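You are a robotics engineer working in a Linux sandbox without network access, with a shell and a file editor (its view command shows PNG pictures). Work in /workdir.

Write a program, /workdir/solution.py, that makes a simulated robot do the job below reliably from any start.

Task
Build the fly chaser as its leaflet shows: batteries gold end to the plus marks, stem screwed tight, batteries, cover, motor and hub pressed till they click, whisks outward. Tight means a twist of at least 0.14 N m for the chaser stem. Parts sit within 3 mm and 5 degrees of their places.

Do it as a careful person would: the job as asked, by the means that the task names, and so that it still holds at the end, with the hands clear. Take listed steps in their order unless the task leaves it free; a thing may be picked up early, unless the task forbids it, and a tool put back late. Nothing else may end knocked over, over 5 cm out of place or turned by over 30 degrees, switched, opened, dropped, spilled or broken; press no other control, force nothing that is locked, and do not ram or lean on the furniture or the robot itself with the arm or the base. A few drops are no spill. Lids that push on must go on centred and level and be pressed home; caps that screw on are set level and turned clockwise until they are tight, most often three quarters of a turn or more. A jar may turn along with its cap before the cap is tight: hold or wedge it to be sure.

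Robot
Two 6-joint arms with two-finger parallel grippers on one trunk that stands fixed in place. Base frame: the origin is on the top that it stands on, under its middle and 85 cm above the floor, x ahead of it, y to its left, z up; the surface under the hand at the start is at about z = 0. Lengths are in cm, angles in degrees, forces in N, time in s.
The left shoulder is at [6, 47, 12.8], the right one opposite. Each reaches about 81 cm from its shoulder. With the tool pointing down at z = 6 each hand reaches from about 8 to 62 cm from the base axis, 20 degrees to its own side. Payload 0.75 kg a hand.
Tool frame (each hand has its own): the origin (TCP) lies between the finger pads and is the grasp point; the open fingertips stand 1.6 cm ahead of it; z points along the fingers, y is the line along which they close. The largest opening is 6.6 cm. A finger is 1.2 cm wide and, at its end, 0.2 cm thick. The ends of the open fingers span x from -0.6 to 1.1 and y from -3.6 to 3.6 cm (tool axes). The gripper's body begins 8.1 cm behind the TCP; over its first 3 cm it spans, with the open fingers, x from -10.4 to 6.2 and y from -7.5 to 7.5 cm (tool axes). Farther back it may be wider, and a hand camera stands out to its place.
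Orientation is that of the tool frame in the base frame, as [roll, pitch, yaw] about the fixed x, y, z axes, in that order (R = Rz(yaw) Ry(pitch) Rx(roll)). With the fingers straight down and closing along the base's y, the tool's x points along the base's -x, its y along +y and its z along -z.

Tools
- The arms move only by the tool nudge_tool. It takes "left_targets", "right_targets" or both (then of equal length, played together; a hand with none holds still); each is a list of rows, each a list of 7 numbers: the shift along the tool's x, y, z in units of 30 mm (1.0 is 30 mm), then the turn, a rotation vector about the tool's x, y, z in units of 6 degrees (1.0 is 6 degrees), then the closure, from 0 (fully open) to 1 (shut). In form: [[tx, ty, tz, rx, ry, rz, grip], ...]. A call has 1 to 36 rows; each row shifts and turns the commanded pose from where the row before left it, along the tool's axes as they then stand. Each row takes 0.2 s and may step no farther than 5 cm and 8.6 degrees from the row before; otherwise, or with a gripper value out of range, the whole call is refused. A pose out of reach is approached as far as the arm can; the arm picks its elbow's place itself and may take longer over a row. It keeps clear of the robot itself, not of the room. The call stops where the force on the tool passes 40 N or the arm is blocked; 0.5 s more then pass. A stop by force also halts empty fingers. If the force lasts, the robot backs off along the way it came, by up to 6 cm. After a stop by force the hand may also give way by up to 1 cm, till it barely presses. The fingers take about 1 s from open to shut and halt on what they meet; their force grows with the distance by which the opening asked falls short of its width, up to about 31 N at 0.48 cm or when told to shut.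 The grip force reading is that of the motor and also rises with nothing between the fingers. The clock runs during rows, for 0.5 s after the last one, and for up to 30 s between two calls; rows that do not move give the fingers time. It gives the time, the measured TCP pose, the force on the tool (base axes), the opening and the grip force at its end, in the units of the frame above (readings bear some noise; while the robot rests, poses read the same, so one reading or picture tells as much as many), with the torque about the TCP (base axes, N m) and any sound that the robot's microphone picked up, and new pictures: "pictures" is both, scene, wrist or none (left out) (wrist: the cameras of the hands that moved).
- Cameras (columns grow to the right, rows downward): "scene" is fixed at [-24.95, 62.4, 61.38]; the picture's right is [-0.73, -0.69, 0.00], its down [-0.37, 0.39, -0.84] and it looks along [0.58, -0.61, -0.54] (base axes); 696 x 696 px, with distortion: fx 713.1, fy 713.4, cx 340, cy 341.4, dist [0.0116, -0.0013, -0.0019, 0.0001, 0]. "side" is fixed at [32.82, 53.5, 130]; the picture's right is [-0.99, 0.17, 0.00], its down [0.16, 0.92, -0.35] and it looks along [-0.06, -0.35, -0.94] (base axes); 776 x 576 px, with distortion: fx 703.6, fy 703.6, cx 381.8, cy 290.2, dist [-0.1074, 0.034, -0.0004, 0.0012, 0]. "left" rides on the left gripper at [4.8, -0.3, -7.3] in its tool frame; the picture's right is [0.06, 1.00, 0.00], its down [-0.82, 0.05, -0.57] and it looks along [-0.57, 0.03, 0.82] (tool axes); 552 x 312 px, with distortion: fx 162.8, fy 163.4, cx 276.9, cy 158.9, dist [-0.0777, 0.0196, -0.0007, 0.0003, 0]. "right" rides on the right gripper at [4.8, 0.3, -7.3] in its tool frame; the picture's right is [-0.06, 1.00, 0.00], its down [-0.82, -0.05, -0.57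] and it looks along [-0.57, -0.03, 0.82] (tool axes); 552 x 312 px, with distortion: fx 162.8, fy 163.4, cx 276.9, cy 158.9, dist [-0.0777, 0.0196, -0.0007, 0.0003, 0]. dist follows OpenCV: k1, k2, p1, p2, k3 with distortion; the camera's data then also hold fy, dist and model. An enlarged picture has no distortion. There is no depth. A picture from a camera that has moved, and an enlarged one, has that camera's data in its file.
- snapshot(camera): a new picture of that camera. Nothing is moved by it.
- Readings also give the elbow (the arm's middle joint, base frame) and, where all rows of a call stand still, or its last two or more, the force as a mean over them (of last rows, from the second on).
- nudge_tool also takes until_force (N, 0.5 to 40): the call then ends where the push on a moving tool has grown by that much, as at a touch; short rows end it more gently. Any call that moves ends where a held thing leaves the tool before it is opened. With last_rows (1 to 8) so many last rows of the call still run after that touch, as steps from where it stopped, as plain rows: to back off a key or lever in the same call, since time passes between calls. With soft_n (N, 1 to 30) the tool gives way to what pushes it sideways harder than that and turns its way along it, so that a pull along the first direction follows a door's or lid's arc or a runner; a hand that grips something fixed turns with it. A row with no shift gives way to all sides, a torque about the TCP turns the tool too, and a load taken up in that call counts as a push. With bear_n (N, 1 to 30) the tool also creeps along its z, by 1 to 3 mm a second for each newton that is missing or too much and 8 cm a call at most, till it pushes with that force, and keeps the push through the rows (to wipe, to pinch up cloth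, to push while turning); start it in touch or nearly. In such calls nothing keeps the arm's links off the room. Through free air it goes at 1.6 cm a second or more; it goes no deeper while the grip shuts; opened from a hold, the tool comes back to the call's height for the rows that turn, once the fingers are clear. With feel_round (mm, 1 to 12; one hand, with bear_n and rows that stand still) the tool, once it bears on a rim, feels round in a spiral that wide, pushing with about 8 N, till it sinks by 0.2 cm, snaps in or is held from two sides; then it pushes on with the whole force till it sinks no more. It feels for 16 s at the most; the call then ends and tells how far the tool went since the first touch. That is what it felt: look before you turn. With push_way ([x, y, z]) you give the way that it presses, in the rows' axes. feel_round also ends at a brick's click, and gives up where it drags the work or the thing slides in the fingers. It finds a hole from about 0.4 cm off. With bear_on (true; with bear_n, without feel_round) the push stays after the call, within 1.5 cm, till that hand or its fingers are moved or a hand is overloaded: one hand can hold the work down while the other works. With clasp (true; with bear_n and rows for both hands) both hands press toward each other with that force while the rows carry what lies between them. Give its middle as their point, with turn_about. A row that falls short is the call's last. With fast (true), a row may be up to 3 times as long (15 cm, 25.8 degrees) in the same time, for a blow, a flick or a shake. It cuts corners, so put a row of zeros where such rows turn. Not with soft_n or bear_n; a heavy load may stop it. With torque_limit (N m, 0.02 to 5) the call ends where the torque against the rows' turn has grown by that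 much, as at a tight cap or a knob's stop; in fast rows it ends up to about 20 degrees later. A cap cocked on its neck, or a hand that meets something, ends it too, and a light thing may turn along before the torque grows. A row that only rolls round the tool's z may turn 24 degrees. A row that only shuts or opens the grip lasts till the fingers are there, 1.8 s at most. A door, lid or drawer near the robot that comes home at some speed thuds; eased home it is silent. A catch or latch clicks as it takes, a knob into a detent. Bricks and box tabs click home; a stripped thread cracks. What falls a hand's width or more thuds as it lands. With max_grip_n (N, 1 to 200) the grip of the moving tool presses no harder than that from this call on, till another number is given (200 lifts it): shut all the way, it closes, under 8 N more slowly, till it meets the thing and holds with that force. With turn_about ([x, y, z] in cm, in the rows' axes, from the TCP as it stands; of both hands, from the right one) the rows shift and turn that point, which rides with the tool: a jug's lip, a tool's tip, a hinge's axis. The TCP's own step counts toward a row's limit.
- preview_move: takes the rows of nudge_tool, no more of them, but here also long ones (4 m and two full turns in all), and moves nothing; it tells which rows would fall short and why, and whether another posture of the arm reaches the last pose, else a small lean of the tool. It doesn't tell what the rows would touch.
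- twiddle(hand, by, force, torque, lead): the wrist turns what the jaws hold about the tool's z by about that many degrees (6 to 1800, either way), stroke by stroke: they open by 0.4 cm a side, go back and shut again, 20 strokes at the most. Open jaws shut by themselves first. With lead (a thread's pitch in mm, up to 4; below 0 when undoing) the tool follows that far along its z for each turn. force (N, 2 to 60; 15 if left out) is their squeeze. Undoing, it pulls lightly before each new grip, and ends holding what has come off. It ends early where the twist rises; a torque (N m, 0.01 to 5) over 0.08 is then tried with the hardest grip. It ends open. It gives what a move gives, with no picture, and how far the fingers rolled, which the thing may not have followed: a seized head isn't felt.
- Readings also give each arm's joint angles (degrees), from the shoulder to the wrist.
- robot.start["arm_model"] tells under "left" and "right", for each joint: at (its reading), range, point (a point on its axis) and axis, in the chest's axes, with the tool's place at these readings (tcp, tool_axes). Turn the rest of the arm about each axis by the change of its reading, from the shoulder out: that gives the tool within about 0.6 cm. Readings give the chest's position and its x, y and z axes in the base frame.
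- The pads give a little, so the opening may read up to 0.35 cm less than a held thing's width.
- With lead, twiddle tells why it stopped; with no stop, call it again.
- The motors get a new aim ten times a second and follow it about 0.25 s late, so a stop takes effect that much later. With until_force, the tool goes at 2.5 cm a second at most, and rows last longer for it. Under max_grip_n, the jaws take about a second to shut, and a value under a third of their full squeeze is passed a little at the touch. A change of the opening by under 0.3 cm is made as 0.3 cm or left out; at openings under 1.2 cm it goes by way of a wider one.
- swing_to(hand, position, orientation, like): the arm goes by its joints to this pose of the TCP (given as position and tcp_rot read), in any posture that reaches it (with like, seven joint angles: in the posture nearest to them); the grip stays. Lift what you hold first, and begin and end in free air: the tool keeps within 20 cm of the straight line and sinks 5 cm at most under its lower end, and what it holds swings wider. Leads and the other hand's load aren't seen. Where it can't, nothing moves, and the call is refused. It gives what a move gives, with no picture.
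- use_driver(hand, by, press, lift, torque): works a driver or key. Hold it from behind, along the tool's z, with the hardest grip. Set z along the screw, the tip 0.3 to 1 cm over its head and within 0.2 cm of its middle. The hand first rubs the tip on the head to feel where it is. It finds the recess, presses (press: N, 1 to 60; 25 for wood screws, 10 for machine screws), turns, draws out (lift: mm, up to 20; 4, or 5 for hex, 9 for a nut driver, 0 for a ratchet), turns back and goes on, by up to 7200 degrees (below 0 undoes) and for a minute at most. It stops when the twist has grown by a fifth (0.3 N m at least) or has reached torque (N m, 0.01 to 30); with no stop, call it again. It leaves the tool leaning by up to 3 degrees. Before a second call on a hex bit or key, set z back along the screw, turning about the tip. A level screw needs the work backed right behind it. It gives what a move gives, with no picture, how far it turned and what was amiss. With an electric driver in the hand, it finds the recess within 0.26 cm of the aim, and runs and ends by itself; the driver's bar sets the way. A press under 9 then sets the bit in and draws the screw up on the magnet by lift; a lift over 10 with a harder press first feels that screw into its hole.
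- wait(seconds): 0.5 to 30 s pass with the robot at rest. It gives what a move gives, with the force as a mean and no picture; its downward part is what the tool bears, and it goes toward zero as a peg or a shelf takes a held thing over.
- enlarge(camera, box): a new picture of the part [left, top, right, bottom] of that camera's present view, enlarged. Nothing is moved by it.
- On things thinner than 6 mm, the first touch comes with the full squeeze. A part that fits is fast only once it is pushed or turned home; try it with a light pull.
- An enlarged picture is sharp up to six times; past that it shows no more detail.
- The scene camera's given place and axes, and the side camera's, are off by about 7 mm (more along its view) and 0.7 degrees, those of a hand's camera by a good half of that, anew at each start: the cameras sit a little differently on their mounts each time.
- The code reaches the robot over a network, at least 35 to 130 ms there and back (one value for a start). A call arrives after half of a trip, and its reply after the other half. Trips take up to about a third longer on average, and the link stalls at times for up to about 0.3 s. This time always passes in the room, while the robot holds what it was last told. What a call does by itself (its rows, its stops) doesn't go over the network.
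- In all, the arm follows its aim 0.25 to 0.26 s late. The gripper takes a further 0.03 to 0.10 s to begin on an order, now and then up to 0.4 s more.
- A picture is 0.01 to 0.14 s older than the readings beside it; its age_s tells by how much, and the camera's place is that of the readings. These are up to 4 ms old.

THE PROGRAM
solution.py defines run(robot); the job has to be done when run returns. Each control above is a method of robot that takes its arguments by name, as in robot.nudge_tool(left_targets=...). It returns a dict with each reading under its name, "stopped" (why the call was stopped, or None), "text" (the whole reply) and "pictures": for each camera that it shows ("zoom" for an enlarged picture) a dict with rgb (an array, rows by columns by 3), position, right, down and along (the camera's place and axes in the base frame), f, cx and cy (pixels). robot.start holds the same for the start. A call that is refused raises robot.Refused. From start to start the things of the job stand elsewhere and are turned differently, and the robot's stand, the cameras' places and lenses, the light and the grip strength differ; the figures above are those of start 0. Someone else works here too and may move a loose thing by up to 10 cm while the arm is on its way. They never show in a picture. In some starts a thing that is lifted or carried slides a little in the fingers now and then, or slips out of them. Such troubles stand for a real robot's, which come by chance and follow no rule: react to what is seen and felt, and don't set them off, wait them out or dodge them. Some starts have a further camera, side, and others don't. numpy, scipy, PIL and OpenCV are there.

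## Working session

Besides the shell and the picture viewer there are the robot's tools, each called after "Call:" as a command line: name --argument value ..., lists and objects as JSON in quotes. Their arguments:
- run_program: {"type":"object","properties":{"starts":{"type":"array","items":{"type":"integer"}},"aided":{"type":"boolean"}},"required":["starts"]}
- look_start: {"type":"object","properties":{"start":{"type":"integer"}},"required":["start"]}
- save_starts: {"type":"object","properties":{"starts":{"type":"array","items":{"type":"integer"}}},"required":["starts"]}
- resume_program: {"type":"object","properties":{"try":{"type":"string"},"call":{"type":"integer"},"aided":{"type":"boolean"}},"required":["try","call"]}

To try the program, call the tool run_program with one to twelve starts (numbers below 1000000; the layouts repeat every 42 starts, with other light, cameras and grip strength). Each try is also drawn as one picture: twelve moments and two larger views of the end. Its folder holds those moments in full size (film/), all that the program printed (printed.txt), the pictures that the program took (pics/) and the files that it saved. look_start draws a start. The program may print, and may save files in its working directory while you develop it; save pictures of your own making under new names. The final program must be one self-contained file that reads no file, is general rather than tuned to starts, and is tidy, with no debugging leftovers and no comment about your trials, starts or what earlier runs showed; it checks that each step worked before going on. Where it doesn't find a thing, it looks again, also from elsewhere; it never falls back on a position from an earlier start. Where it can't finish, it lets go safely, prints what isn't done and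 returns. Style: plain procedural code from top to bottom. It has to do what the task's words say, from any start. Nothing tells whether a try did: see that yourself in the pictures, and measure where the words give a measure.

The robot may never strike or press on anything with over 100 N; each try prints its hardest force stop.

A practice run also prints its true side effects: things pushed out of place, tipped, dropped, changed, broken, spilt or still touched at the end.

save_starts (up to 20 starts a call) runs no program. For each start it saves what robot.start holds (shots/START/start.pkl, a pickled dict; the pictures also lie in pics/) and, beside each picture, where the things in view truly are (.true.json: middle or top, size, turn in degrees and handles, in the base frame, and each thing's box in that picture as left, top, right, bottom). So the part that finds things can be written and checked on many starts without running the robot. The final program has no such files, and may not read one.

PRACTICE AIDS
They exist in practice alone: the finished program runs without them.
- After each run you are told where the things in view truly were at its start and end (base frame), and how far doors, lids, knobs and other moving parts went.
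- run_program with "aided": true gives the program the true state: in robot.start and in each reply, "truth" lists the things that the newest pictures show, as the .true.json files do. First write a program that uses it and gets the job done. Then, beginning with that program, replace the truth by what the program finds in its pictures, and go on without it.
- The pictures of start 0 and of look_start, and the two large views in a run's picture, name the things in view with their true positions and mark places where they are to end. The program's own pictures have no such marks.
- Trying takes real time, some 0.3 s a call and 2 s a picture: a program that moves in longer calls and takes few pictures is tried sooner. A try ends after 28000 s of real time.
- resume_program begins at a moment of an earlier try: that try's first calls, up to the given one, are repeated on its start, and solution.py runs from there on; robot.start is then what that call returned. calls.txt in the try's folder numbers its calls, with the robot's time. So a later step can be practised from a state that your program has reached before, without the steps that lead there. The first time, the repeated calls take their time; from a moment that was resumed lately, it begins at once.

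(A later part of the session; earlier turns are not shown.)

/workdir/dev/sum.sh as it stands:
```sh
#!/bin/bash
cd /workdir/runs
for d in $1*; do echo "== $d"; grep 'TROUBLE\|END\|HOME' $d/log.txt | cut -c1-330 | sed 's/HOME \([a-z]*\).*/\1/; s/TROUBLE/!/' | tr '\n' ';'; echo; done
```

Call:
run_program --starts '[1,3,5,6,7,10,11,12]' --aided true

```text
start 1: the program ran to its end; ended at 617 s after 568 calls; force stops 0; side effects: none; picture: runs/059_start1/film.png
truly, at the start (base frame, cm): fly chaser base middle [22.3, 5.1, 2.9], turned 179.0 degrees; pink fly whisk middle [26.1, 27.0, 1.9], turned -84.0 degrees; pink fly whisk middle [31.6, 41.9, 0.8], turned 93.0 degrees; chaser battery middle [22.9, 39.1, 1.5], turned 77.0 degrees; chaser battery middle [27.5, 42.7, 1.3], turned 83.0 degrees; battery cover middle [29.3, -14.1, 2.8], turned 31.0 degrees; chaser stem middle [32.7, -4.0, 7.5], turned 90.0 degrees; motor head middle [38.5, -4.7, 2.4], turned -137.0 degrees; red rotor hub middle [16.6, -21.1, 1.4], turned 84.0 degrees; impulse bag sealer press arm middle [50.0, -36.4, 13.2], turned to -24.0 degrees (shut -24.0, open 0.0); impulse bag sealer film dial middle [44.9, -54.5, 5.6], turned to 0.0 degrees (shut 0.0, open 90.0); impulse bag sealer middle [45.0, -40.0, 4.3], turned -90.0 degrees; wafer rolls bag middle [26.9, -43.9, 1.3]; ribbon reel middle [42.0, -70.0, 1.1], turned 90.0 degrees; order card middle [23.0, -27.0, 0.0], turned -90.0 degrees; market dial scale pan middle [56.7, 32.4, 20.3], slid to 0.0 (shut 0.0, open 1.6)
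truly, at the end (base frame, cm): fly chaser base middle [22.3, 5.1, 2.9], turned 179.0 degrees; pink fly whisk middle [26.1, 27.0, 1.8], turned -85.0 degrees; pink fly whisk middle [31.6, 41.9, 0.8], turned 93.0 degrees; chaser battery middle [25.3, 6.7, 4.1], turned 179.0 degrees; chaser battery middle [25.2, 3.5, 4.2], turned 179.0 degrees; battery cover middle [29.3, -14.1, 2.8], turned 31.0 degrees; chaser stem middle [32.7, -4.0, 7.5], turned 90.0 degrees; motor head middle [38.5, -4.7, 2.4], turned -137.0 degrees; red rotor hub middle [16.6, -21.1, 1.4], turned 84.0 degrees; wafer rolls bag middle [26.9, -43.9, 1.3]; impulse bag sealer press arm middle [50.0, -36.4, 13.2], turned to -24.0 degrees (shut -24.0, open 0.0); cookie can lid middle [21.5, 48.5, 0.2], turned 90.0 degrees; order card middle [23.0, -27.0, 0.0], turned -90.0 degrees; label printer print button middle [46.0, 49.5, 7.8], slid to -0.0 (shut 0.0, open 0.2); empty cookie can middle [22.0, 59.0, 5.0], turned 90.0 degrees; market dial scale pan middle [56.7, 32.4, 20.3], slid to 0.0 (shut 0.0, open 1.6)
truly, parts that move: impulse bag sealer press arm turns from -24 (shut) to 0 (open) degrees: -24 at the start, -24 to -24 on the way, -24 at the end; impulse bag sealer film dial turns from 0 (shut) to 90 (open) degrees: 0 at the start, 0 to 0 on the way, 0 at the end; market dial scale pan slides from 0 (shut) to 16 (open) mm: 0 at the start, 0 to 0 on the way, 0 at the end; label printer print button slides from 0 (shut) to 2 (open) mm: -0 at the start, -0 to -0 on the way, -0 at the end; label printer roll cover turns from 0 (shut) to 100 (open) degrees: -0 at the start, -0 to -0 on the way, -0 at the end
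battery: the fingers missed the battery
battery: the battery is not where it should be
battery: no free way for the right arm
cover: the left camera finds no free view
cover: the left camera finds no free view
cover: the left camera finds no free view
cover: the left camera finds no free view
cover: the left camera finds no free view
cover: the left camera finds no free view
cover: the left camera finds no free view
cover: the left camera finds no free view
cover: the left camera finds no free view
cover: the left camera finds no free view
cover: the left camera finds no free view
cover: the left camera finds no free view
cover: the left camera finds no free view
cover: the left camera finds no free view
cover: the left camera finds no free view
Giving up: the cover is not home. Not fitted: cover, stem, motor, hub, whisk, whisk.

start 3: the program ran to its end; ended at 1424 s after 1219 calls; force stops 0; side effects: none; picture: runs/059_start3/film.png
truly, at the start (base frame, cm): fly chaser base middle [27.1, 12.8, 2.9], turned 12.0 degrees; pink fly whisk middle [32.2, 27.3, 2.4], turned -90.0 degrees; pink fly whisk middle [40.5, 18.4, 1.2], turned -99.0 degrees; chaser battery middle [27.8, 25.9, 1.5], turned 95.0 degrees; chaser battery middle [22.0, 37.6, 1.4], turned -78.0 degrees; battery cover middle [27.4, -9.4, 2.8], turned -113.0 degrees; chaser stem middle [37.7, -9.0, 7.5], turned 90.0 degrees; motor head middle [42.0, -4.1, 2.4], turned -111.0 degrees; red rotor hub middle [34.4, -24.0, 1.6], turned 27.0 degrees; market dial scale pan middle [56.8, 29.0, 20.3], slid to 0.0 (shut 0.0, open 1.6); small parts board middle [32.2, 6.0, 1.6], turned -90.0 degrees; market dial scale middle [56.5, 29.0, 8.5], turned -102.0 degrees; fly chaser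 leaflet middle [56.8, -4.6, 13.3], turned -90.0 degrees; label printer print button middle [51.0, 44.5, 7.8], slid to -0.0 (shut 0.0, open 0.2); cookie can lid middle [26.5, 43.5, 0.2], turned 90.0 degrees; label printer roll cover middle [58.3, 47.0, 10.4], turned to -0.0 degrees (shut 0.0, open 100.0)
truly, at the end (base frame, cm): fly chaser base middle [27.3, 13.1, 2.9], turned 13.0 degrees; pink fly whisk middle [25.8, 20.5, 21.4], turned 133.0 degrees; pink fly whisk middle [37.7, 7.8, 21.5], turned -47.0 degrees; chaser battery middle [24.7, 10.8, 4.1], turned 13.0 degrees; chaser battery middle [24.0, 13.9, 4.1], turned 13.0 degrees; battery cover middle [24.3, 12.4, 5.0], turned -167.0 degrees; chaser stem middle [31.7, 14.1, 10.1], turned 102.0 degrees; motor head middle [31.8, 14.1, 18.3], turned -122.0 degrees; red rotor hub middle [31.8, 14.2, 20.7], turned 133.0 degrees; cookie can lid middle [26.5, 43.5, 0.2], turned 90.0 degrees; order card middle [28.0, -32.0, 0.0], turned -90.0 degrees; empty cookie can middle [27.0, 54.0, 5.0], turned 90.0 degrees; wafer rolls bag middle [31.9, -48.9, 1.3]; cookie can lid middle [27.0, 65.0, 10.2], turned 90.0 degrees; market dial scale pan middle [56.8, 29.0, 20.3], slid to -0.0 (shut 0.0, open 1.6); label printer print button middle [51.0, 44.5, 7.8], slid to -0.0 (shut 0.0, open 0.2)
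truly, parts that move: market dial scale pan slides from 0 (shut) to 16 (open) mm: 0 at the start, 0 to 0 on the way, -0 at the end; label printer print button slides from 0 (shut) to 2 (open) mm: -0 at the start, -0 to -0 on the way, -0 at the end; label printer roll cover turns from 0 (shut) to 100 (open) degrees: -0 at the start, -0 to -0 on the way, -0 at the end; impulse bag sealer press arm turns from -24 (shut) to 0 (open) degrees: -24 at the start, -24 to -24 on the way, -24 at the end; impulse bag sealer film dial turns from 0 (shut) to 90 (open) degrees: 0 at the start, 0 to 0 on the way, 0 at the end; can seamer lifting lever turns from 0 (shut) to 50 (open) degrees: 0 at the start, 0 to 0 on the way, 0 at the end
whisk: the fingers do not get at the whisk
whisk: no free way for the left arm
whisk: no free way for the left arm
whisk: no free way for the left arm
whisk: no free way for the left arm
whisk: the fingers do not get at the whisk
whisk: no free way for the left arm
whisk: no free way for the left arm
whisk: the fingers do not get at the whisk

start 5: the program ran to its end; ended at 1105 s after 1037 calls; force stops 0; side effects: none; picture: runs/059_start5/film.png
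truly, at the start (base frame, cm): fly chaser base middle [30.4, 18.5, 2.9], turned -132.0 degrees; pink fly whisk middle [32.2, 37.3, 2.4], turned -90.0 degrees; pink fly whisk middle [38.7, 37.3, 2.4], turned -90.0 degrees; chaser battery middle [48.2, 46.4, 0.7], turned -73.0 degrees; chaser battery middle [21.5, 34.2, 1.5], turned -157.0 degrees; battery cover middle [25.6, -2.7, 2.8], turned 2.0 degrees; chaser stem middle [37.7, 1.0, 7.5], turned 90.0 degrees; motor head middle [38.8, -5.0, 2.4], turned 166.0 degrees; red rotor hub middle [23.2, -13.7, 1.6], turned 149.0 degrees; impulse bag sealer film dial middle [49.9, -49.5, 5.6], turned to 0.0 degrees (shut 0.0, open 90.0); wafer rolls bag middle [31.9, -38.9, 1.3]; impulse bag sealer press arm middle [55.0, -31.4, 13.2], turned to -24.0 degrees (shut -24.0, open 0.0); impulse bag sealer middle [50.0, -35.0, 4.3], turned -90.0 degrees; market dial scale pan middle [59.0, 37.0, 20.3], slid to 0.0 (shut 0.0, open 1.6); ribbon reel middle [47.0, -65.0, 1.1], turned 90.0 degrees; label printer print button middle [51.0, 54.5, 7.8], slid to -0.0 (shut 0.0, open 0.2)
truly, at the end (base frame, cm): fly chaser base middle [30.2, 18.6, 2.9], turned -133.0 degrees; pink fly whisk middle [19.9, 10.3, 21.4], turned -145.0 degrees; pink fly whisk middle [34.1, 20.2, 21.5], turned 35.0 degrees; chaser battery middle [33.4, 19.7, 4.1], turned -133.0 degrees; chaser battery middle [31.1, 21.9, 4.1], turned -133.0 degrees; battery cover middle [32.2, 20.8, 5.0], turned 47.0 degrees; chaser stem middle [27.0, 15.3, 10.1], turned 72.0 degrees; motor head middle [27.0, 15.3, 18.3], turned -108.0 degrees; red rotor hub middle [27.0, 15.2, 20.7], turned 35.0 degrees; wafer rolls bag middle [31.9, -38.9, 1.3]; cookie can lid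 middle [26.5, 53.5, 0.2], turned 90.0 degrees; order card middle [28.0, -22.0, 0.0], turned -90.0 degrees; impulse bag sealer press arm middle [55.0, -31.4, 13.2], turned to -24.0 degrees (shut -24.0, open 0.0); market dial scale pan middle [59.0, 37.0, 20.3], slid to 0.0 (shut 0.0, open 1.6); empty cookie can middle [27.0, 64.0, 5.0], turned 90.0 degrees; small parts board middle [32.2, 16.1, 1.6], turned -90.0 degrees
truly, parts that move: impulse bag sealer film dial turns from 0 (shut) to 90 (open) degrees: 0 at the start, 0 to 0 on the way, 0 at the end; impulse bag sealer press arm turns from -24 (shut) to 0 (open) degrees: -24 at the start, -24 to -24 on the way, -24 at the end; market dial scale pan slides from 0 (shut) to 16 (open) mm: 0 at the start, 0 to 0 on the way, 0 at the end; label printer print button slides from 0 (shut) to 2 (open) mm: -0 at the start, -0 to -0 on the way, -0 at the end; label printer roll cover turns from 0 (shut) to 100 (open) degrees: -0 at the start, -0 to -0 on the way, -0 at the end
stem: the fingers do not get at the stem

start 6: the program ran to its end; ended at 2323 s after 2365 calls; force stops 0; side effects: none; picture: runs/059_start6/film.png
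truly, at the start (base frame, cm): fly chaser base middle [25.3, 11.1, 2.9], turned 169.0 degrees; pink fly whisk middle [41.4, 23.0, 1.6], turned 130.0 degrees; pink fly whisk middle [18.8, 25.9, 1.2], turned 87.0 degrees; chaser battery middle [30.3, 27.9, 1.5], turned 116.0 degrees; chaser battery middle [38.2, 37.0, 1.5], turned -53.0 degrees; battery cover middle [20.2, -10.7, 2.7], turned 58.0 degrees; chaser stem middle [37.5, -8.6, 7.5], turned 91.0 degrees; motor head middle [41.1, 5.9, 2.4], turned 164.0 degrees; red rotor hub middle [31.6, -13.7, 1.6], turned 176.0 degrees; small parts board middle [31.7, 6.3, 1.6], turned -89.0 degrees; fly chaser leaflet middle [58.0, -4.5, 13.3], turned -90.0 degrees; market dial scale pan middle [59.9, 28.7, 20.3], slid to 0.0 (shut 0.0, open 1.6); market dial scale middle [59.6, 28.6, 8.5], turned -81.0 degrees; label printer print button middle [51.0, 44.5, 7.8], slid to -0.0 (shut 0.0, open 0.2); cookie can lid middle [26.5, 43.5, 0.2], turned 90.0 degrees; order card middle [28.0, -32.0, 0.0], turned -90.0 degrees
truly, at the end (base frame, cm): fly chaser base middle [25.4, 11.4, 2.9], turned 167.0 degrees; pink fly whisk middle [23.0, 20.9, 21.4], turned 77.0 degrees; pink fly whisk middle [19.1, 4.0, 21.4], turned -103.0 degrees; chaser battery middle [28.7, 12.3, 4.1], turned 167.0 degrees; chaser battery middle [28.0, 9.2, 4.1], turned 166.0 degrees; battery cover middle [28.4, 10.7, 5.0], turned -13.0 degrees; chaser stem middle [21.0, 12.5, 10.1], turned 54.0 degrees; motor head middle [21.0, 12.5, 18.3], turned -112.0 degrees; red rotor hub middle [21.0, 12.5, 20.7], turned 77.0 degrees; cookie can lid middle [26.5, 43.5, 0.2], turned 90.0 degrees; order card middle [28.0, -32.0, 0.0], turned -90.0 degrees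; empty cookie can middle [27.0, 54.0, 5.0], turned 90.0 degrees; wafer rolls bag middle [31.9, -48.9, 1.3]; cookie can lid middle [27.0, 65.0, 10.2], turned 90.0 degrees; label printer print button middle [51.0, 44.5, 7.8], slid to -0.0 (shut 0.0, open 0.2); impulse bag sealer press arm middle [55.0, -41.4, 13.2], turned to -24.0 degrees (shut -24.0, open 0.0)
truly, parts that move: market dial scale pan slides from 0 (shut) to 16 (open) mm: 0 at the start, 0 to 0 on the way, 0 at the end; label printer print button slides from 0 (shut) to 2 (open) mm: -0 at the start, -0 to -0 on the way, -0 at the end; impulse bag sealer press arm turns from -24 (shut) to 0 (open) degrees: -24 at the start, -24 to -24 on the way, -24 at the end; label printer roll cover turns from 0 (shut) to 100 (open) degrees: -0 at the start, -0 to -0 on the way, -0 at the end; impulse bag sealer film dial turns from 0 (shut) to 90 (open) degrees: 0 at the start, 0 to 0 on the way, 0 at the end
whisk: the whisk does not go in
whisk: the whisk does not go in
whisk: the whisk does not go in
whisk: the whisk does not go in
whisk: the whisk does not go in
whisk: the whisk does not go in

start 7: the program ran to its end; ended at 1104 s after 994 calls; force stops 1, the hardest at 40 N; side effects: none; picture: runs/059_start7/film.png
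truly, at the start (base frame, cm): fly chaser base middle [21.0, -12.7, 2.7], turned 165.0 degrees; pink fly whisk middle [25.0, 21.1, 1.3], turned -29.0 degrees; pink fly whisk middle [38.7, 17.3, 2.4], turned -90.0 degrees; chaser battery middle [37.4, 30.4, 0.7], turned -176.0 degrees; chaser battery middle [44.9, 20.8, 1.3], turned -170.0 degrees; battery cover middle [25.4, -31.8, 2.8], turned -12.0 degrees; chaser stem middle [37.7, -19.0, 7.5], turned 90.0 degrees; motor head middle [39.5, -23.7, 2.4], turned -165.0 degrees; red rotor hub middle [35.5, -34.2, 1.6], turned -90.0 degrees; market dial scale pan middle [59.3, 17.5, 20.3], slid to 0.0 (shut 0.0, open 1.6); fly chaser leaflet middle [57.8, -14.9, 13.3], turned -88.0 degrees; small parts board middle [32.2, -4.0, 1.6], turned -90.0 degrees; impulse bag sealer press arm middle [55.0, -51.4, 13.2], turned to -24.0 degrees (shut -24.0, open 0.0); order card middle [28.0, -42.0, 0.0], turned -90.0 degrees; market dial scale middle [59.0, 17.5, 8.5], turned -92.0 degrees; cookie can lid middle [26.5, 33.5, 0.2], turned 90.0 degrees
truly, at the end (base frame, cm): fly chaser base middle [20.1, -12.6, 2.7], turned 163.0 degrees; pink fly whisk middle [11.6, -19.5, 20.5], turned -108.0 degrees; pink fly whisk middle [17.1, -3.1, 21.0], turned 72.0 degrees; chaser battery middle [22.5, -15.0, 4.1], turned 163.0 degrees; chaser battery middle [23.4, -11.9, 4.1], turned 163.0 degrees; battery cover middle [22.8, -13.4, 4.9], turned 164.0 degrees; chaser stem middle [15.2, -11.2, 9.5], turned -52.0 degrees; motor head middle [14.6, -11.3, 17.6], turned 4.0 degrees; red rotor hub middle [14.4, -11.3, 20.1], turned -108.0 degrees; empty cookie can middle [27.0, 44.0, 5.0], turned 90.0 degrees; cookie can lid middle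 [26.5, 33.5, 0.2], turned 90.0 degrees; order card middle [28.0, -42.0, 0.0], turned -90.0 degrees; cashew cookie middle [27.0, 55.0, 4.3], turned 90.0 degrees; full cookie can middle [27.0, 55.0, 5.0], turned 90.0 degrees; cashew cookie middle [27.0, 55.0, 3.4], turned 90.0 degrees; cashew cookie middle [27.0, 55.0, 2.5], turned 90.0 degrees
truly, parts that move: market dial scale pan slides from 0 (shut) to 16 (open) mm: 0 at the start, 0 to 0 on the way, 0 at the end; impulse bag sealer press arm turns from -24 (shut) to 0 (open) degrees: -24 at the start, -24 to -24 on the way, -24 at the end; label printer roll cover turns from 0 (shut) to 100 (open) degrees: -0 at the start, -0 to -0 on the way, -0 at the end; can seamer lifting lever turns from 0 (shut) to 50 (open) degrees: 0 at the start, 0 to 0 on the way, 0 at the end; label printer print button slides from 0 (shut) to 2 (open) mm: -0 at the start, -0 to -0 on the way, -0 at the end

start 10: the program ran to its end; ended at 1117 s after 988 calls; force stops 0; side effects: none; picture: runs/059_start10/film.png
truly, at the start (base frame, cm): fly chaser base middle [28.2, 4.3, 2.9], turned -71.0 degrees; pink fly whisk middle [42.4, 23.7, 1.2], turned -105.0 degrees; pink fly whisk middle [30.1, 26.5, 2.4], turned -76.0 degrees; chaser battery middle [22.0, 34.4, 1.5], turned -77.0 degrees; chaser battery middle [11.0, 33.4, 0.7], turned -86.0 degrees; battery cover middle [15.0, -11.5, 2.7], turned 56.0 degrees; chaser stem middle [32.7, -9.0, 7.5], turned 90.0 degrees; motor head middle [35.3, -18.0, 2.4], turned -136.0 degrees; red rotor hub middle [18.7, -24.6, 1.6], turned -47.0 degrees; market dial scale pan middle [58.4, 29.7, 20.3], slid to -0.0 (shut 0.0, open 1.6); label printer print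 button middle [46.0, 44.5, 7.8], slid to -0.0 (shut 0.0, open 0.2); market dial scale middle [58.0, 29.7, 8.5], turned -95.0 degrees; label printer roll cover middle [53.3, 47.0, 10.4], turned to -0.0 degrees (shut 0.0, open 100.0); small parts board middle [27.2, 6.0, 1.6], turned -90.0 degrees; fly chaser leaflet middle [53.5, -2.4, 13.3], turned -89.0 degrees; cookie can lid middle [21.5, 43.5, 0.2], turned 90.0 degrees
truly, at the end (base frame, cm): fly chaser base middle [28.2, 4.2, 2.9], turned -72.0 degrees; pink fly whisk middle [30.9, 8.4, 21.4], turned 81.0 degrees; pink fly whisk middle [28.3, -8.8, 21.4], turned -99.0 degrees; chaser battery middle [25.7, 6.5, 4.1], turned -72.0 degrees; chaser battery middle [28.7, 7.6, 4.1], turned -72.0 degrees; battery cover middle [27.2, 7.0, 5.0], turned -72.0 degrees; chaser stem middle [29.6, -0.2, 10.1], turned -178.0 degrees; motor head middle [29.6, -0.2, 18.3], turned -114.0 degrees; red rotor hub middle [29.6, -0.2, 20.7], turned 81.0 degrees; impulse bag sealer press arm middle [50.0, -41.4, 13.2], turned to -24.0 degrees (shut -24.0, open 0.0); order card middle [23.0, -32.0, 0.0], turned -90.0 degrees; cookie can lid middle [21.5, 43.5, 0.2], turned 90.0 degrees; wafer rolls bag middle [26.9, -48.9, 1.3]; empty cookie can middle [22.0, 54.0, 5.0], turned 90.0 degrees; cookie can lid middle [22.0, 65.0, 10.2], turned 90.0 degrees; label printer roll cover middle [53.3, 47.0, 10.4], turned to -0.0 degrees (shut 0.0, open 100.0)
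truly, parts that move: market dial scale pan slides from 0 (shut) to 16 (open) mm: -0 at the start, -0 to -0 on the way, -0 at the end; label printer print button slides from 0 (shut) to 2 (open) mm: -0 at the start, -0 to -0 on the way, -0 at the end; label printer roll cover turns from 0 (shut) to 100 (open) degrees: -0 at the start, -0 to -0 on the way, -0 at the end; impulse bag sealer press arm turns from -24 (shut) to 0 (open) degrees: -24 at the start, -24 to -24 on the way, -24 at the end; impulse bag sealer film dial turns from 0 (shut) to 90 (open) degrees: 0 at the start, 0 to 0 on the way, 0 at the end

start 11: the program ran to its end; ended at 1365 s after 1394 calls; force stops 0; side effects: none; picture: runs/059_start11/film.png
truly, at the start (base frame, cm): fly chaser base middle [24.3, 5.7, 2.9], turned 57.0 degrees; pink fly whisk middle [32.2, 27.3, 2.4], turned -90.0 degrees; pink fly whisk middle [41.7, 26.9, 2.0], turned -150.0 degrees; chaser battery middle [22.2, 35.2, 1.5], turned -114.0 degrees; chaser battery middle [19.1, 24.9, 0.7], turned -86.0 degrees; battery cover middle [29.5, -9.7, 2.8], turned 146.0 degrees; chaser stem middle [37.7, -9.0, 7.5], turned 90.0 degrees; motor head middle [46.3, -25.6, 1.7], turned -43.0 degrees; red rotor hub middle [29.9, -21.4, 1.6], turned -69.0 degrees; market dial scale pan middle [59.9, 27.6, 20.3], slid to 0.0 (shut 0.0, open 1.6); small parts board middle [32.2, 6.0, 1.6], turned -90.0 degrees; fly chaser leaflet middle [58.4, -5.3, 13.3], turned -89.0 degrees; label printer print button middle [51.0, 44.5, 7.8], slid to -0.0 (shut 0.0, open 0.2); market dial scale middle [59.5, 27.7, 8.5], turned -92.0 degrees; cookie can lid middle [26.5, 43.5, 0.2], turned 90.0 degrees; label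 printer roll cover middle [58.3, 47.0, 10.4], turned to -0.0 degrees (shut 0.0, open 100.0)
truly, at the end (base frame, cm): fly chaser base middle [24.3, 5.7, 2.9], turned 57.0 degrees; pink fly whisk middle [29.4, 17.9, 21.4], turned 72.0 degrees; pink fly whisk middle [24.1, 1.4, 21.4], turned -108.0 degrees; chaser battery middle [21.3, 4.0, 4.1], turned 58.0 degrees; chaser battery middle [24.0, 2.3, 4.1], turned 58.0 degrees; battery cover middle [22.7, 3.2, 5.0], turned -123.0 degrees; chaser stem middle [26.7, 9.6, 10.1], turned 156.0 degrees; motor head middle [26.7, 9.6, 18.3], turned 91.0 degrees; red rotor hub middle [26.7, 9.6, 20.7], turned 72.0 degrees; cookie can lid middle [26.5, 43.5, 0.2], turned 90.0 degrees; order card middle [28.0, -32.0, 0.0], turned -90.0 degrees; empty cookie can middle [27.0, 54.0, 5.0], turned 90.0 degrees; wafer rolls bag middle [31.9, -48.9, 1.3]; cookie can lid middle [27.0, 65.0, 10.2], turned 90.0 degrees; impulse bag sealer press arm middle [55.0, -41.4, 13.2], turned to -24.0 degrees (shut -24.0, open 0.0); cashew cookie middle [27.0, 65.0, 4.3], turned 90.0 degrees
truly, parts that move: market dial scale pan slides from 0 (shut) to 16 (open) mm: 0 at the start, 0 to 0 on the way, 0 at the end; label printer print button slides from 0 (shut) to 2 (open) mm: -0 at the start, -0 to -0 on the way, -0 at the end; label printer roll cover turns from 0 (shut) to 100 (open) degrees: -0 at the start, -0 to -0 on the way, -0 at the end; impulse bag sealer press arm turns from -24 (shut) to 0 (open) degrees: -24 at the start, -24 to -24 on the way, -24 at the end; impulse bag sealer film dial turns from 0 (shut) to 90 (open) degrees: 0 at the start, 0 to 0 on the way, 0 at the end
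cover: the cover is not where it should be
motor: the motor is not in sight
motor: the motor is not in sight
motor: the motor is not in sight
motor: the motor is not in sight

start 12: the program ran to its end; ended at 1245 s after 1136 calls; force stops 0; side effects: none; picture: runs/059_start12/film.png
truly, at the start (base frame, cm): fly chaser base middle [35.2, -4.1, 2.9], turned -173.0 degrees; pink fly whisk middle [35.8, 17.4, 2.0], turned -154.0 degrees; pink fly whisk middle [41.1, 30.7, 1.2], turned 175.0 degrees; chaser battery middle [32.8, 8.7, 1.5], turned 169.0 degrees; chaser battery middle [14.8, 16.9, 0.7], turned -61.0 degrees; battery cover middle [20.4, -18.3, 2.7], turned 24.0 degrees; chaser stem middle [37.7, -19.0, 7.5], turned 90.0 degrees; motor head middle [46.6, -26.7, 1.6], turned 13.0 degrees; red rotor hub middle [31.7, -30.0, 1.6], turned -110.0 degrees; small parts board middle [32.2, -4.0, 1.6], turned -90.0 degrees; fly chaser leaflet middle [58.0, -14.5, 13.3], turned -90.0 degrees; market dial scale pan middle [61.6, 17.8, 20.3], slid to 0.0 (shut 0.0, open 1.6); cookie can lid middle [26.5, 33.5, 0.2], turned 90.0 degrees; label printer print button middle [51.0, 34.5, 7.8], slid to -0.0 (shut 0.0, open 0.2); market dial scale middle [61.3, 17.8, 8.5], turned -89.0 degrees; order card middle [28.0, -42.0, 0.0], turned -90.0 degrees
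truly, at the end (base frame, cm): fly chaser base middle [35.0, -4.2, 2.9], turned -173.0 degrees; pink fly whisk middle [29.2, -13.5, 21.2], turned -98.0 degrees; pink fly whisk middle [31.6, 3.7, 21.6], turned 82.0 degrees; chaser battery middle [37.8, -2.3, 4.1], turned -172.0 degrees; chaser battery middle [38.2, -5.4, 4.1], turned -173.0 degrees; battery cover middle [38.0, -3.8, 5.0], turned -173.0 degrees; chaser stem middle [30.5, -4.8, 10.1], turned -2.0 degrees; motor head middle [30.5, -4.8, 18.3], turned 144.0 degrees; red rotor hub middle [30.4, -4.9, 20.7], turned 82.0 degrees; cookie can lid middle [27.0, 55.0, 10.2], turned 90.0 degrees; empty cookie can middle [27.0, 44.0, 5.0], turned 90.0 degrees; cookie can lid middle [26.5, 33.5, 0.2], turned 90.0 degrees; order card middle [28.0, -42.0, 0.0], turned -90.0 degrees; cashew cookie middle [27.0, 55.0, 4.3], turned 90.0 degrees; full cookie can middle [27.0, 55.0, 5.0], turned 90.0 degrees; cashew cookie middle [27.0, 55.0, 3.4], turned 90.0 degrees
truly, parts that move: market dial scale pan slides from 0 (shut) to 16 (open) mm: 0 at the start, 0 to 0 on the way, 0 at the end; label printer print button slides from 0 (shut) to 2 (open) mm: -0 at the start, -0 to -0 on the way, -0 at the end; can seamer lifting lever turns from 0 (shut) to 50 (open) degrees: 0 at the start, 0 to 0 on the way, 0 at the end; label printer roll cover turns from 0 (shut) to 100 (open) degrees: -0 at the start, -0 to -0 on the way, -0 at the end; impulse bag sealer press arm turns from -24 (shut) to 0 (open) degrees: -24 at the start, -24 to -24 on the way, -24 at the end
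battery: the battery is not where it was seen
battery: the battery is not where it should be
```

```bash
cd /workdir; dev/sum.sh 059; echo; grep -v 'creep\|push' runs/059_start1/log.txt | cut -c1-200 | sed -n 4,90p
```

```text
== 059_start1
125 ! the fingers missed the battery;144 ! the battery is not where it should be;239 ! no free way for the right arm;348 battery;422 battery;423 ! the left camera finds no free view;433 ! the left camera finds no free view;443 ! the left camera finds no free view;453 ! the left camera finds no free view;463 ! the left camera finds no free view;473 ! the left camera finds no free view;483 ! the left camera finds no free view;493 ! the left camera finds no free view;503 ! the left camera finds no free view;513 ! the left camera finds no free view;523 ! the left camera finds no free view;533 ! the left camera finds no free view;543 ! the left camera finds no free view;553 ! the left camera finds no free view;563 ! the left camera finds no free view;568 END base[22.3, 5.1, 2.9]/179/0 cover[29.3, -14.1, 2.8]/31/0 stem[32.7, -4.0, 7.5]/90/0 motor[38.5, -4.7, 2.4]/-137/90 hub[16.6, -21.1, 1.4]/84/11 whisk[26.1, 27.0, 1.8]/-85/14 whisk[31.6, 41.9, 0.8]/93/12;
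== 059_start10
181 battery;264 battery;353 cover;515 stem;676 motor;789 hub;867 whisk;983 whisk;987 END base[28.2, 4.2, 2.9]/-72/0 cover[27.2, 7.0, 5.0]/-72/0 stem[29.6, -0.2, 10.1]/-178/0 motor[29.6, -0.2, 18.3]/-114/0 hub[29.6, -0.2, 20.7]/81/0 whisk[30.9, 8.4, 21.4]/81/3 whisk[28.3, -8.8, 21.4]/-99/3;
== 059_start11
346 battery;427 battery;436 ! the cover is not where it should be;583 cover;747 stem;792 ! the motor is not in sight;849 ! the motor is not in sight;906 ! the motor is not in sight;958 ! the motor is not in sight;1126 motor;1236 hub;1308 whisk;1389 whisk;1394 END base[24.3, 5.7, 2.9]/57/0 cover[22.7, 3.2, 5.0]/-123/0 stem[26.7, 9.6, 10.1]/156/0 motor[26.7, 9.6, 18.3]/91/0 hub[26.7, 9.6, 20.7]/72/0 whisk[29.4, 17.9, 21.4]/72/3 whisk[24.1, 1.4, 21.4]/-108/3;
== 059_start12
113 ! the battery is not where it was seen;134 ! the battery is not where it should be;267 battery;345 battery;433 cover;629 stem;796 motor;906 hub;1015 whisk;1131 whisk;1136 END base[35.0, -4.2, 2.9]/-173/0 cover[38.0, -3.8, 5.0]/-173/0 stem[30.5, -4.8, 10.1]/-2/0 motor[30.5, -4.8, 18.3]/144/1 hub[30.4, -4.9, 20.7]/82/1 whisk[29.2, -13.5, 21.2]/-98/4 whisk[31.6, 3.7, 21.6]/82/1;
== 059_start3
176 battery;247 battery;339 cover;501 stem;630 motor;782 hub;861 whisk;882 ! the fingers do not get at the whisk;905 ! no free way for the left arm;925 ! no free way for the left arm;944 ! no free way for the left arm;965 ! no free way for the left arm;1002 ! the fingers do not get at the whisk;1025 ! no free way for the left arm;1066 ! no free way for the left arm;1126 ! the fingers do not get at the whisk;1215 whisk;1219 END base[27.3, 13.1, 2.9]/13/0 cover[24.3, 12.4, 5.0]/-167/0 stem[31.7, 14.1, 10.1]/102/0 motor[31.8, 14.1, 18.3]/-122/1 hub[31.8, 14.2, 20.7]/133/1 whisk[25.8, 20.5, 21.4]/133/3 whisk[37.7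, 7.8, 21.5]/-47/3;
== 059_start5
180 battery;262 battery;356 cover;383 ! the fingers do not get at the stem;606 stem;770 motor;886 hub;960 whisk;1032 whisk;1036 END base[30.2, 18.6, 2.9]/-133/0 cover[32.2, 20.8, 5.0]/47/0 stem[27.0, 15.3, 10.1]/72/0 motor[27.0, 15.3, 18.3]/-108/0 hub[27.0, 15.2, 20.7]/35/0 whisk[19.9, 10.3, 21.4]/-145/3 whisk[34.1, 20.2, 21.5]/35/2;
== 059_start6
190 battery;267 battery;362 cover;519 stem;634 motor;758 hub;1031 ! the whisk does not go in;1246 ! the whisk does not go in;1463 ! the whisk does not go in;1752 ! the whisk does not go in;1974 ! the whisk does not go in;2176 ! the whisk does not go in;2285 whisk;2361 whisk;2365 END base[25.4, 11.4, 2.9]/167/0 cover[28.4, 10.7, 5.0]/-13/0 stem[21.0, 12.5, 10.1]/54/0 motor[21.0, 12.5, 18.3]/-112/1 hub[21.0, 12.5, 20.7]/77/1 whisk[23.0, 20.9, 21.4]/77/3 whisk[19.1, 4.0, 21.4]/-103/3;
== 059_start7
230 battery;324 battery;407 cover;560 stem;671 motor;783 hub;904 whisk;989 whisk;994 END base[20.1, -12.6, 2.7]/163/4 cover[22.8, -13.4, 4.9]/164/4 stem[15.2, -11.2, 9.5]/-52/4 motor[14.6, -11.3, 17.6]/4/4 hub[14.4, -11.3, 20.1]/-108/4 whisk[11.6, -19.5, 20.5]/-108/6 whisk[17.1, -3.1, 21.0]/72/4;

101 found whisk[32. 42.  1.]0.88 whisk[26. 27.  2.]0.77 battery[28. 42.  2.]0.82 battery[23. 39.  2.]0.81 motor[38. -5.  3.]0.75 hub[ 16. -21.   2.]0.78 cover[26.  3.  2.]0.41 stem[33. -4.  8.]0.57
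108 battery  m0.83 d[ 0.16 -0.2   0.14] yaw -1 tilt 0/11
108   by board 0.67 [-0.04 -0.11 -0.04  0.   -0.    0.  ]
108   by battery 0.92 [ 0.06  0.04  0.09  3.27 -0.02  1.4 ]
108 misfit [  2.59 -32.33  -2.5 ] 102.99
108 plan left direct 13.48 [-0.2  -0.22  1.06] [-0.2   0.04 -0.98] 1.44 1.8 
113 hover 0.69 124 [ 0.1   0.05  0.22 -0.29  0.07  0.56]
124 shut 0.0 26.3
125 TROUBLE the fingers missed the battery
136 chaser 0.53 [ 0.04 -0.03 -0.01 -0.42 -0.67 -0.08]
144 misfit [  2.67 -32.36  -2.26] 102.9
144 TROUBLE the battery is not where it should be
153 chaser 0.56 [ 0.01  0.06 -0.01  0.51  0.45  0.08]
197 found whisk[32. 42.  1.]0.88 whisk[26. 27.  2.]0.77 battery[28. 43.  2.]0.82 motor[38. -5.  3.]0.75 hub[ 16. -21.   2.]0.78 cover[26.  3.  2.]0.41 stem[33. -4.  8.]0.57 battery[24. 34.  2.]0.80
206 battery  m0.67 d[ 0.15 -0.1   0.12] yaw -1 tilt 1/79
206   by board 0.52 [ 0.05  0.06  0.03  0.    0.02 -0.  ]
206   by whisk 0.73 [ 0.06 -0.01 -0.09  0.15  0.8   0.27]
206 misfit [  1.6  -27.11  -2.55] 101.94
206 plan left handover 29.29 [ 0.   -0.48  1.31] [-0.2   0.05 -0.98] 5.0 1.6 
211 hover 0.72 117 [-0.05 -0.03  0.28 -0.92  0.21  0.22]
222 shut 4.94 33.0
225 held 0.68 [-0.1   0.04  0.13 -1.54 34.97 -0.64]
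225 carry left handover 17.06
225 meet 17.06 [ 0.38 -0.72  0.41] [-0.21  0.85 -0.49]
230 held 0.59 [  0.11  -0.03  -0.19   0.84 -19.94   1.08]
238 held 0.77 [-0.32  0.06  0.14 -0.32 -0.01 -0.92]
239 TROUBLE no free way for the right arm
249 chaser 0.75 [-0.07  0.03  0.07  0.44  0.14 -0.15]
249 lay [29.4  13.93  1.72] [-0.07 -0.2   0.98]
255 held 0.66 [ 0.29 -0.06 -0.09  0.62  0.03  1.04]
275 battery  m0.66 d[ 0.01 -0.2   0.08] yaw -0 tilt 12/90
275 misfit [-3.92 -7.17 -2.69] 162.41
275 plan left direct 2.86 [-0.2   0.22  1.06] [ 0.01  0.   -1.  ] 1.44 1.8 
280 hover 0.8 125 [ 0.06 -0.06  0.27  0.42  1.27 -0.43]
293 shut 1.29 33.1
296 held 0.74 [ 0.03 -0.    0.04 -0.    1.07  0.16]
296 carry left direct 1.42
300 held 0.67 [-0.    0.01  0.02 -0.01 -0.01 -0.4 ]
303 cmp 0.63 0.74 held [ 0.01 -0.   -0.02  0.    0.19  0.05] on [-0.03 -0.06  0.1  -0.34  0.12 -0.08]
310 cmp 0.63 0.73 held [ 0.   -0.   -0.    0.01  0.45  0.07] on [ 0.02 -0.05  0.03 -0.3  -0.04  0.03]
315 cmp 0.73 0.69 held [-0.01 -0.01  0.02  0.   -0.39  0.12] on [ 0.01  0.01 -0.04 -0.1  -0.66  0.26]
328 cmp 0.69 0.66 held [-0.01 -0.    0.01  0.   -0.4  -0.04] on [ 0.01 -0.01 -0.02  0.16  0.05  0.07]
328 misfit [0.04 0.03 0.69] 0.85
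335 nudge_tool {'heard': 'snap'}
348 battery  m0.69 d[-0.05 -0.18  0.19] yaw -0 tilt 12/90
348   by cover 0.5 [-0.26  0.11 -0.82  2.84  3.01  0.94]
348   by base 0.67 [-0.02  0.04 -0.02  0.44  0.29 -0.16]
348 misfit [ 0.   -0.01  0.03] 1.19
348 HOME battery [([25.3, 6.7, 4.1], 179.0, 90), ([27.6, 42.7, 1.3], 83.0, 18)]
356 battery  m0.78 d[ 0.16 -0.17  0.17] yaw -0 tilt 16/18
356   by board 0.65 [ 0.02 -0.07  0.09  0.01 -0.03 -0.03]
356   by whisk 0.87 [ 0.13  0.04 -0.31  0.58  1.4  -0.1 ]
356 misfit [ -2.08 -39.25  -3.08] 96.12
356 plan left direct 11.07 [-0.2   0.    1.08] [-0.04 -0.27 -0.96] 1.44 1.8 
361 hover 0.74 126 [ 0.03 -0.07 -0.02 -3.09  0.28 -0.4 ]
372 shut 1.29 32.6
375 held 0.78 [ 0.23  0.01 -0.31  0.01  3.18  0.16]
375 carry left direct 1.64
380 held 0.66 [ 0.    0.    0.01 -0.01  0.22 -0.2 ]
383 cmp 0.69 0.62 held [ 0.   -0.   -0.    0.    0.13  0.06] on [ 0.33 -0.    0.03 -0.39 -0.06 -0.1 ]
390 cmp 0.61 0.58 held [-0.03  0.    0.04  0.   -0.44  0.05] on [-0.32 -0.02 -0.   -0.45 -0.11  0.  ]
394 cmp 0.68 0.62 held [ 0.02 -0.01 -0.03  0.01  0.18  0.08] on [ 0.   -0.04  0.05 -0.23  0.2   0.03]
405 cmp 0.7 0.6 held [-0.    0.    0.01 -0.01 -0.33 -0.1 ] on [-0.05  0.01 -0.05  0.22 -0.02 -0.18]
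405 misfit [-0.11 -0.03  0.75] 0.25
409 nudge_tool {'heard': 'snap'}
422 battery  m0.61 d[-0.01 -0.17  0.02] yaw 1 tilt 11/10
422   by board 0.94 [-0.02  0.06 -0.12  0.01 -0.    0.02]
422   by base 0.65 [ 0.07  0.06 -0.09  0.41 -0.26  0.04]
422 misfit [ 0.04 -0.02  0.02] 0.75
422 HOME battery [([25.3, 6.7, 4.1], 179.0, 90), ([25.2, 3.5, 4.2], 179.0, 10)]
423 TROUBLE the left camera finds no free view
432 chaser 0.58 [-0.08  0.01 -0.11  0.46  0.62 -0.02]
433 TROUBLE the left camera finds no free view
442 chaser 0.54 [ 0.13 -0.03  0.05 -0.04 -0.38  0.29]
443 TROUBLE the left camera finds no free view
452 chaser 0.49 [-0.06  0.02  0.05 -0.35  0.27 -0.09]
453 TROUBLE the left camera finds no free view
462 chaser 0.54 [ 0.07 -0.01  0.04 -0.45 -0.36 -0.18]
463 TROUBLE the left camera finds no free view
472 chaser 0.6 [-0.02 -0.06 -0.02  0.05 -0.05  0.38]
473 TROUBLE the left camera finds no free view
482 chaser 0.62 [-0.04  0.06 -0.03  0.15  0.21 -0.35]
483 TROUBLE the left camera finds no free view
492 chaser 0.58 [-0.04  0.01  0.02  0.16  0.05  0.06]
493 TROUBLE the left camera finds no free view
502 chaser 0.62 [ 0.04 -0.02 -0.05 -0.08  0.15  0.01]
503 TROUBLE the left camera finds no free view
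```

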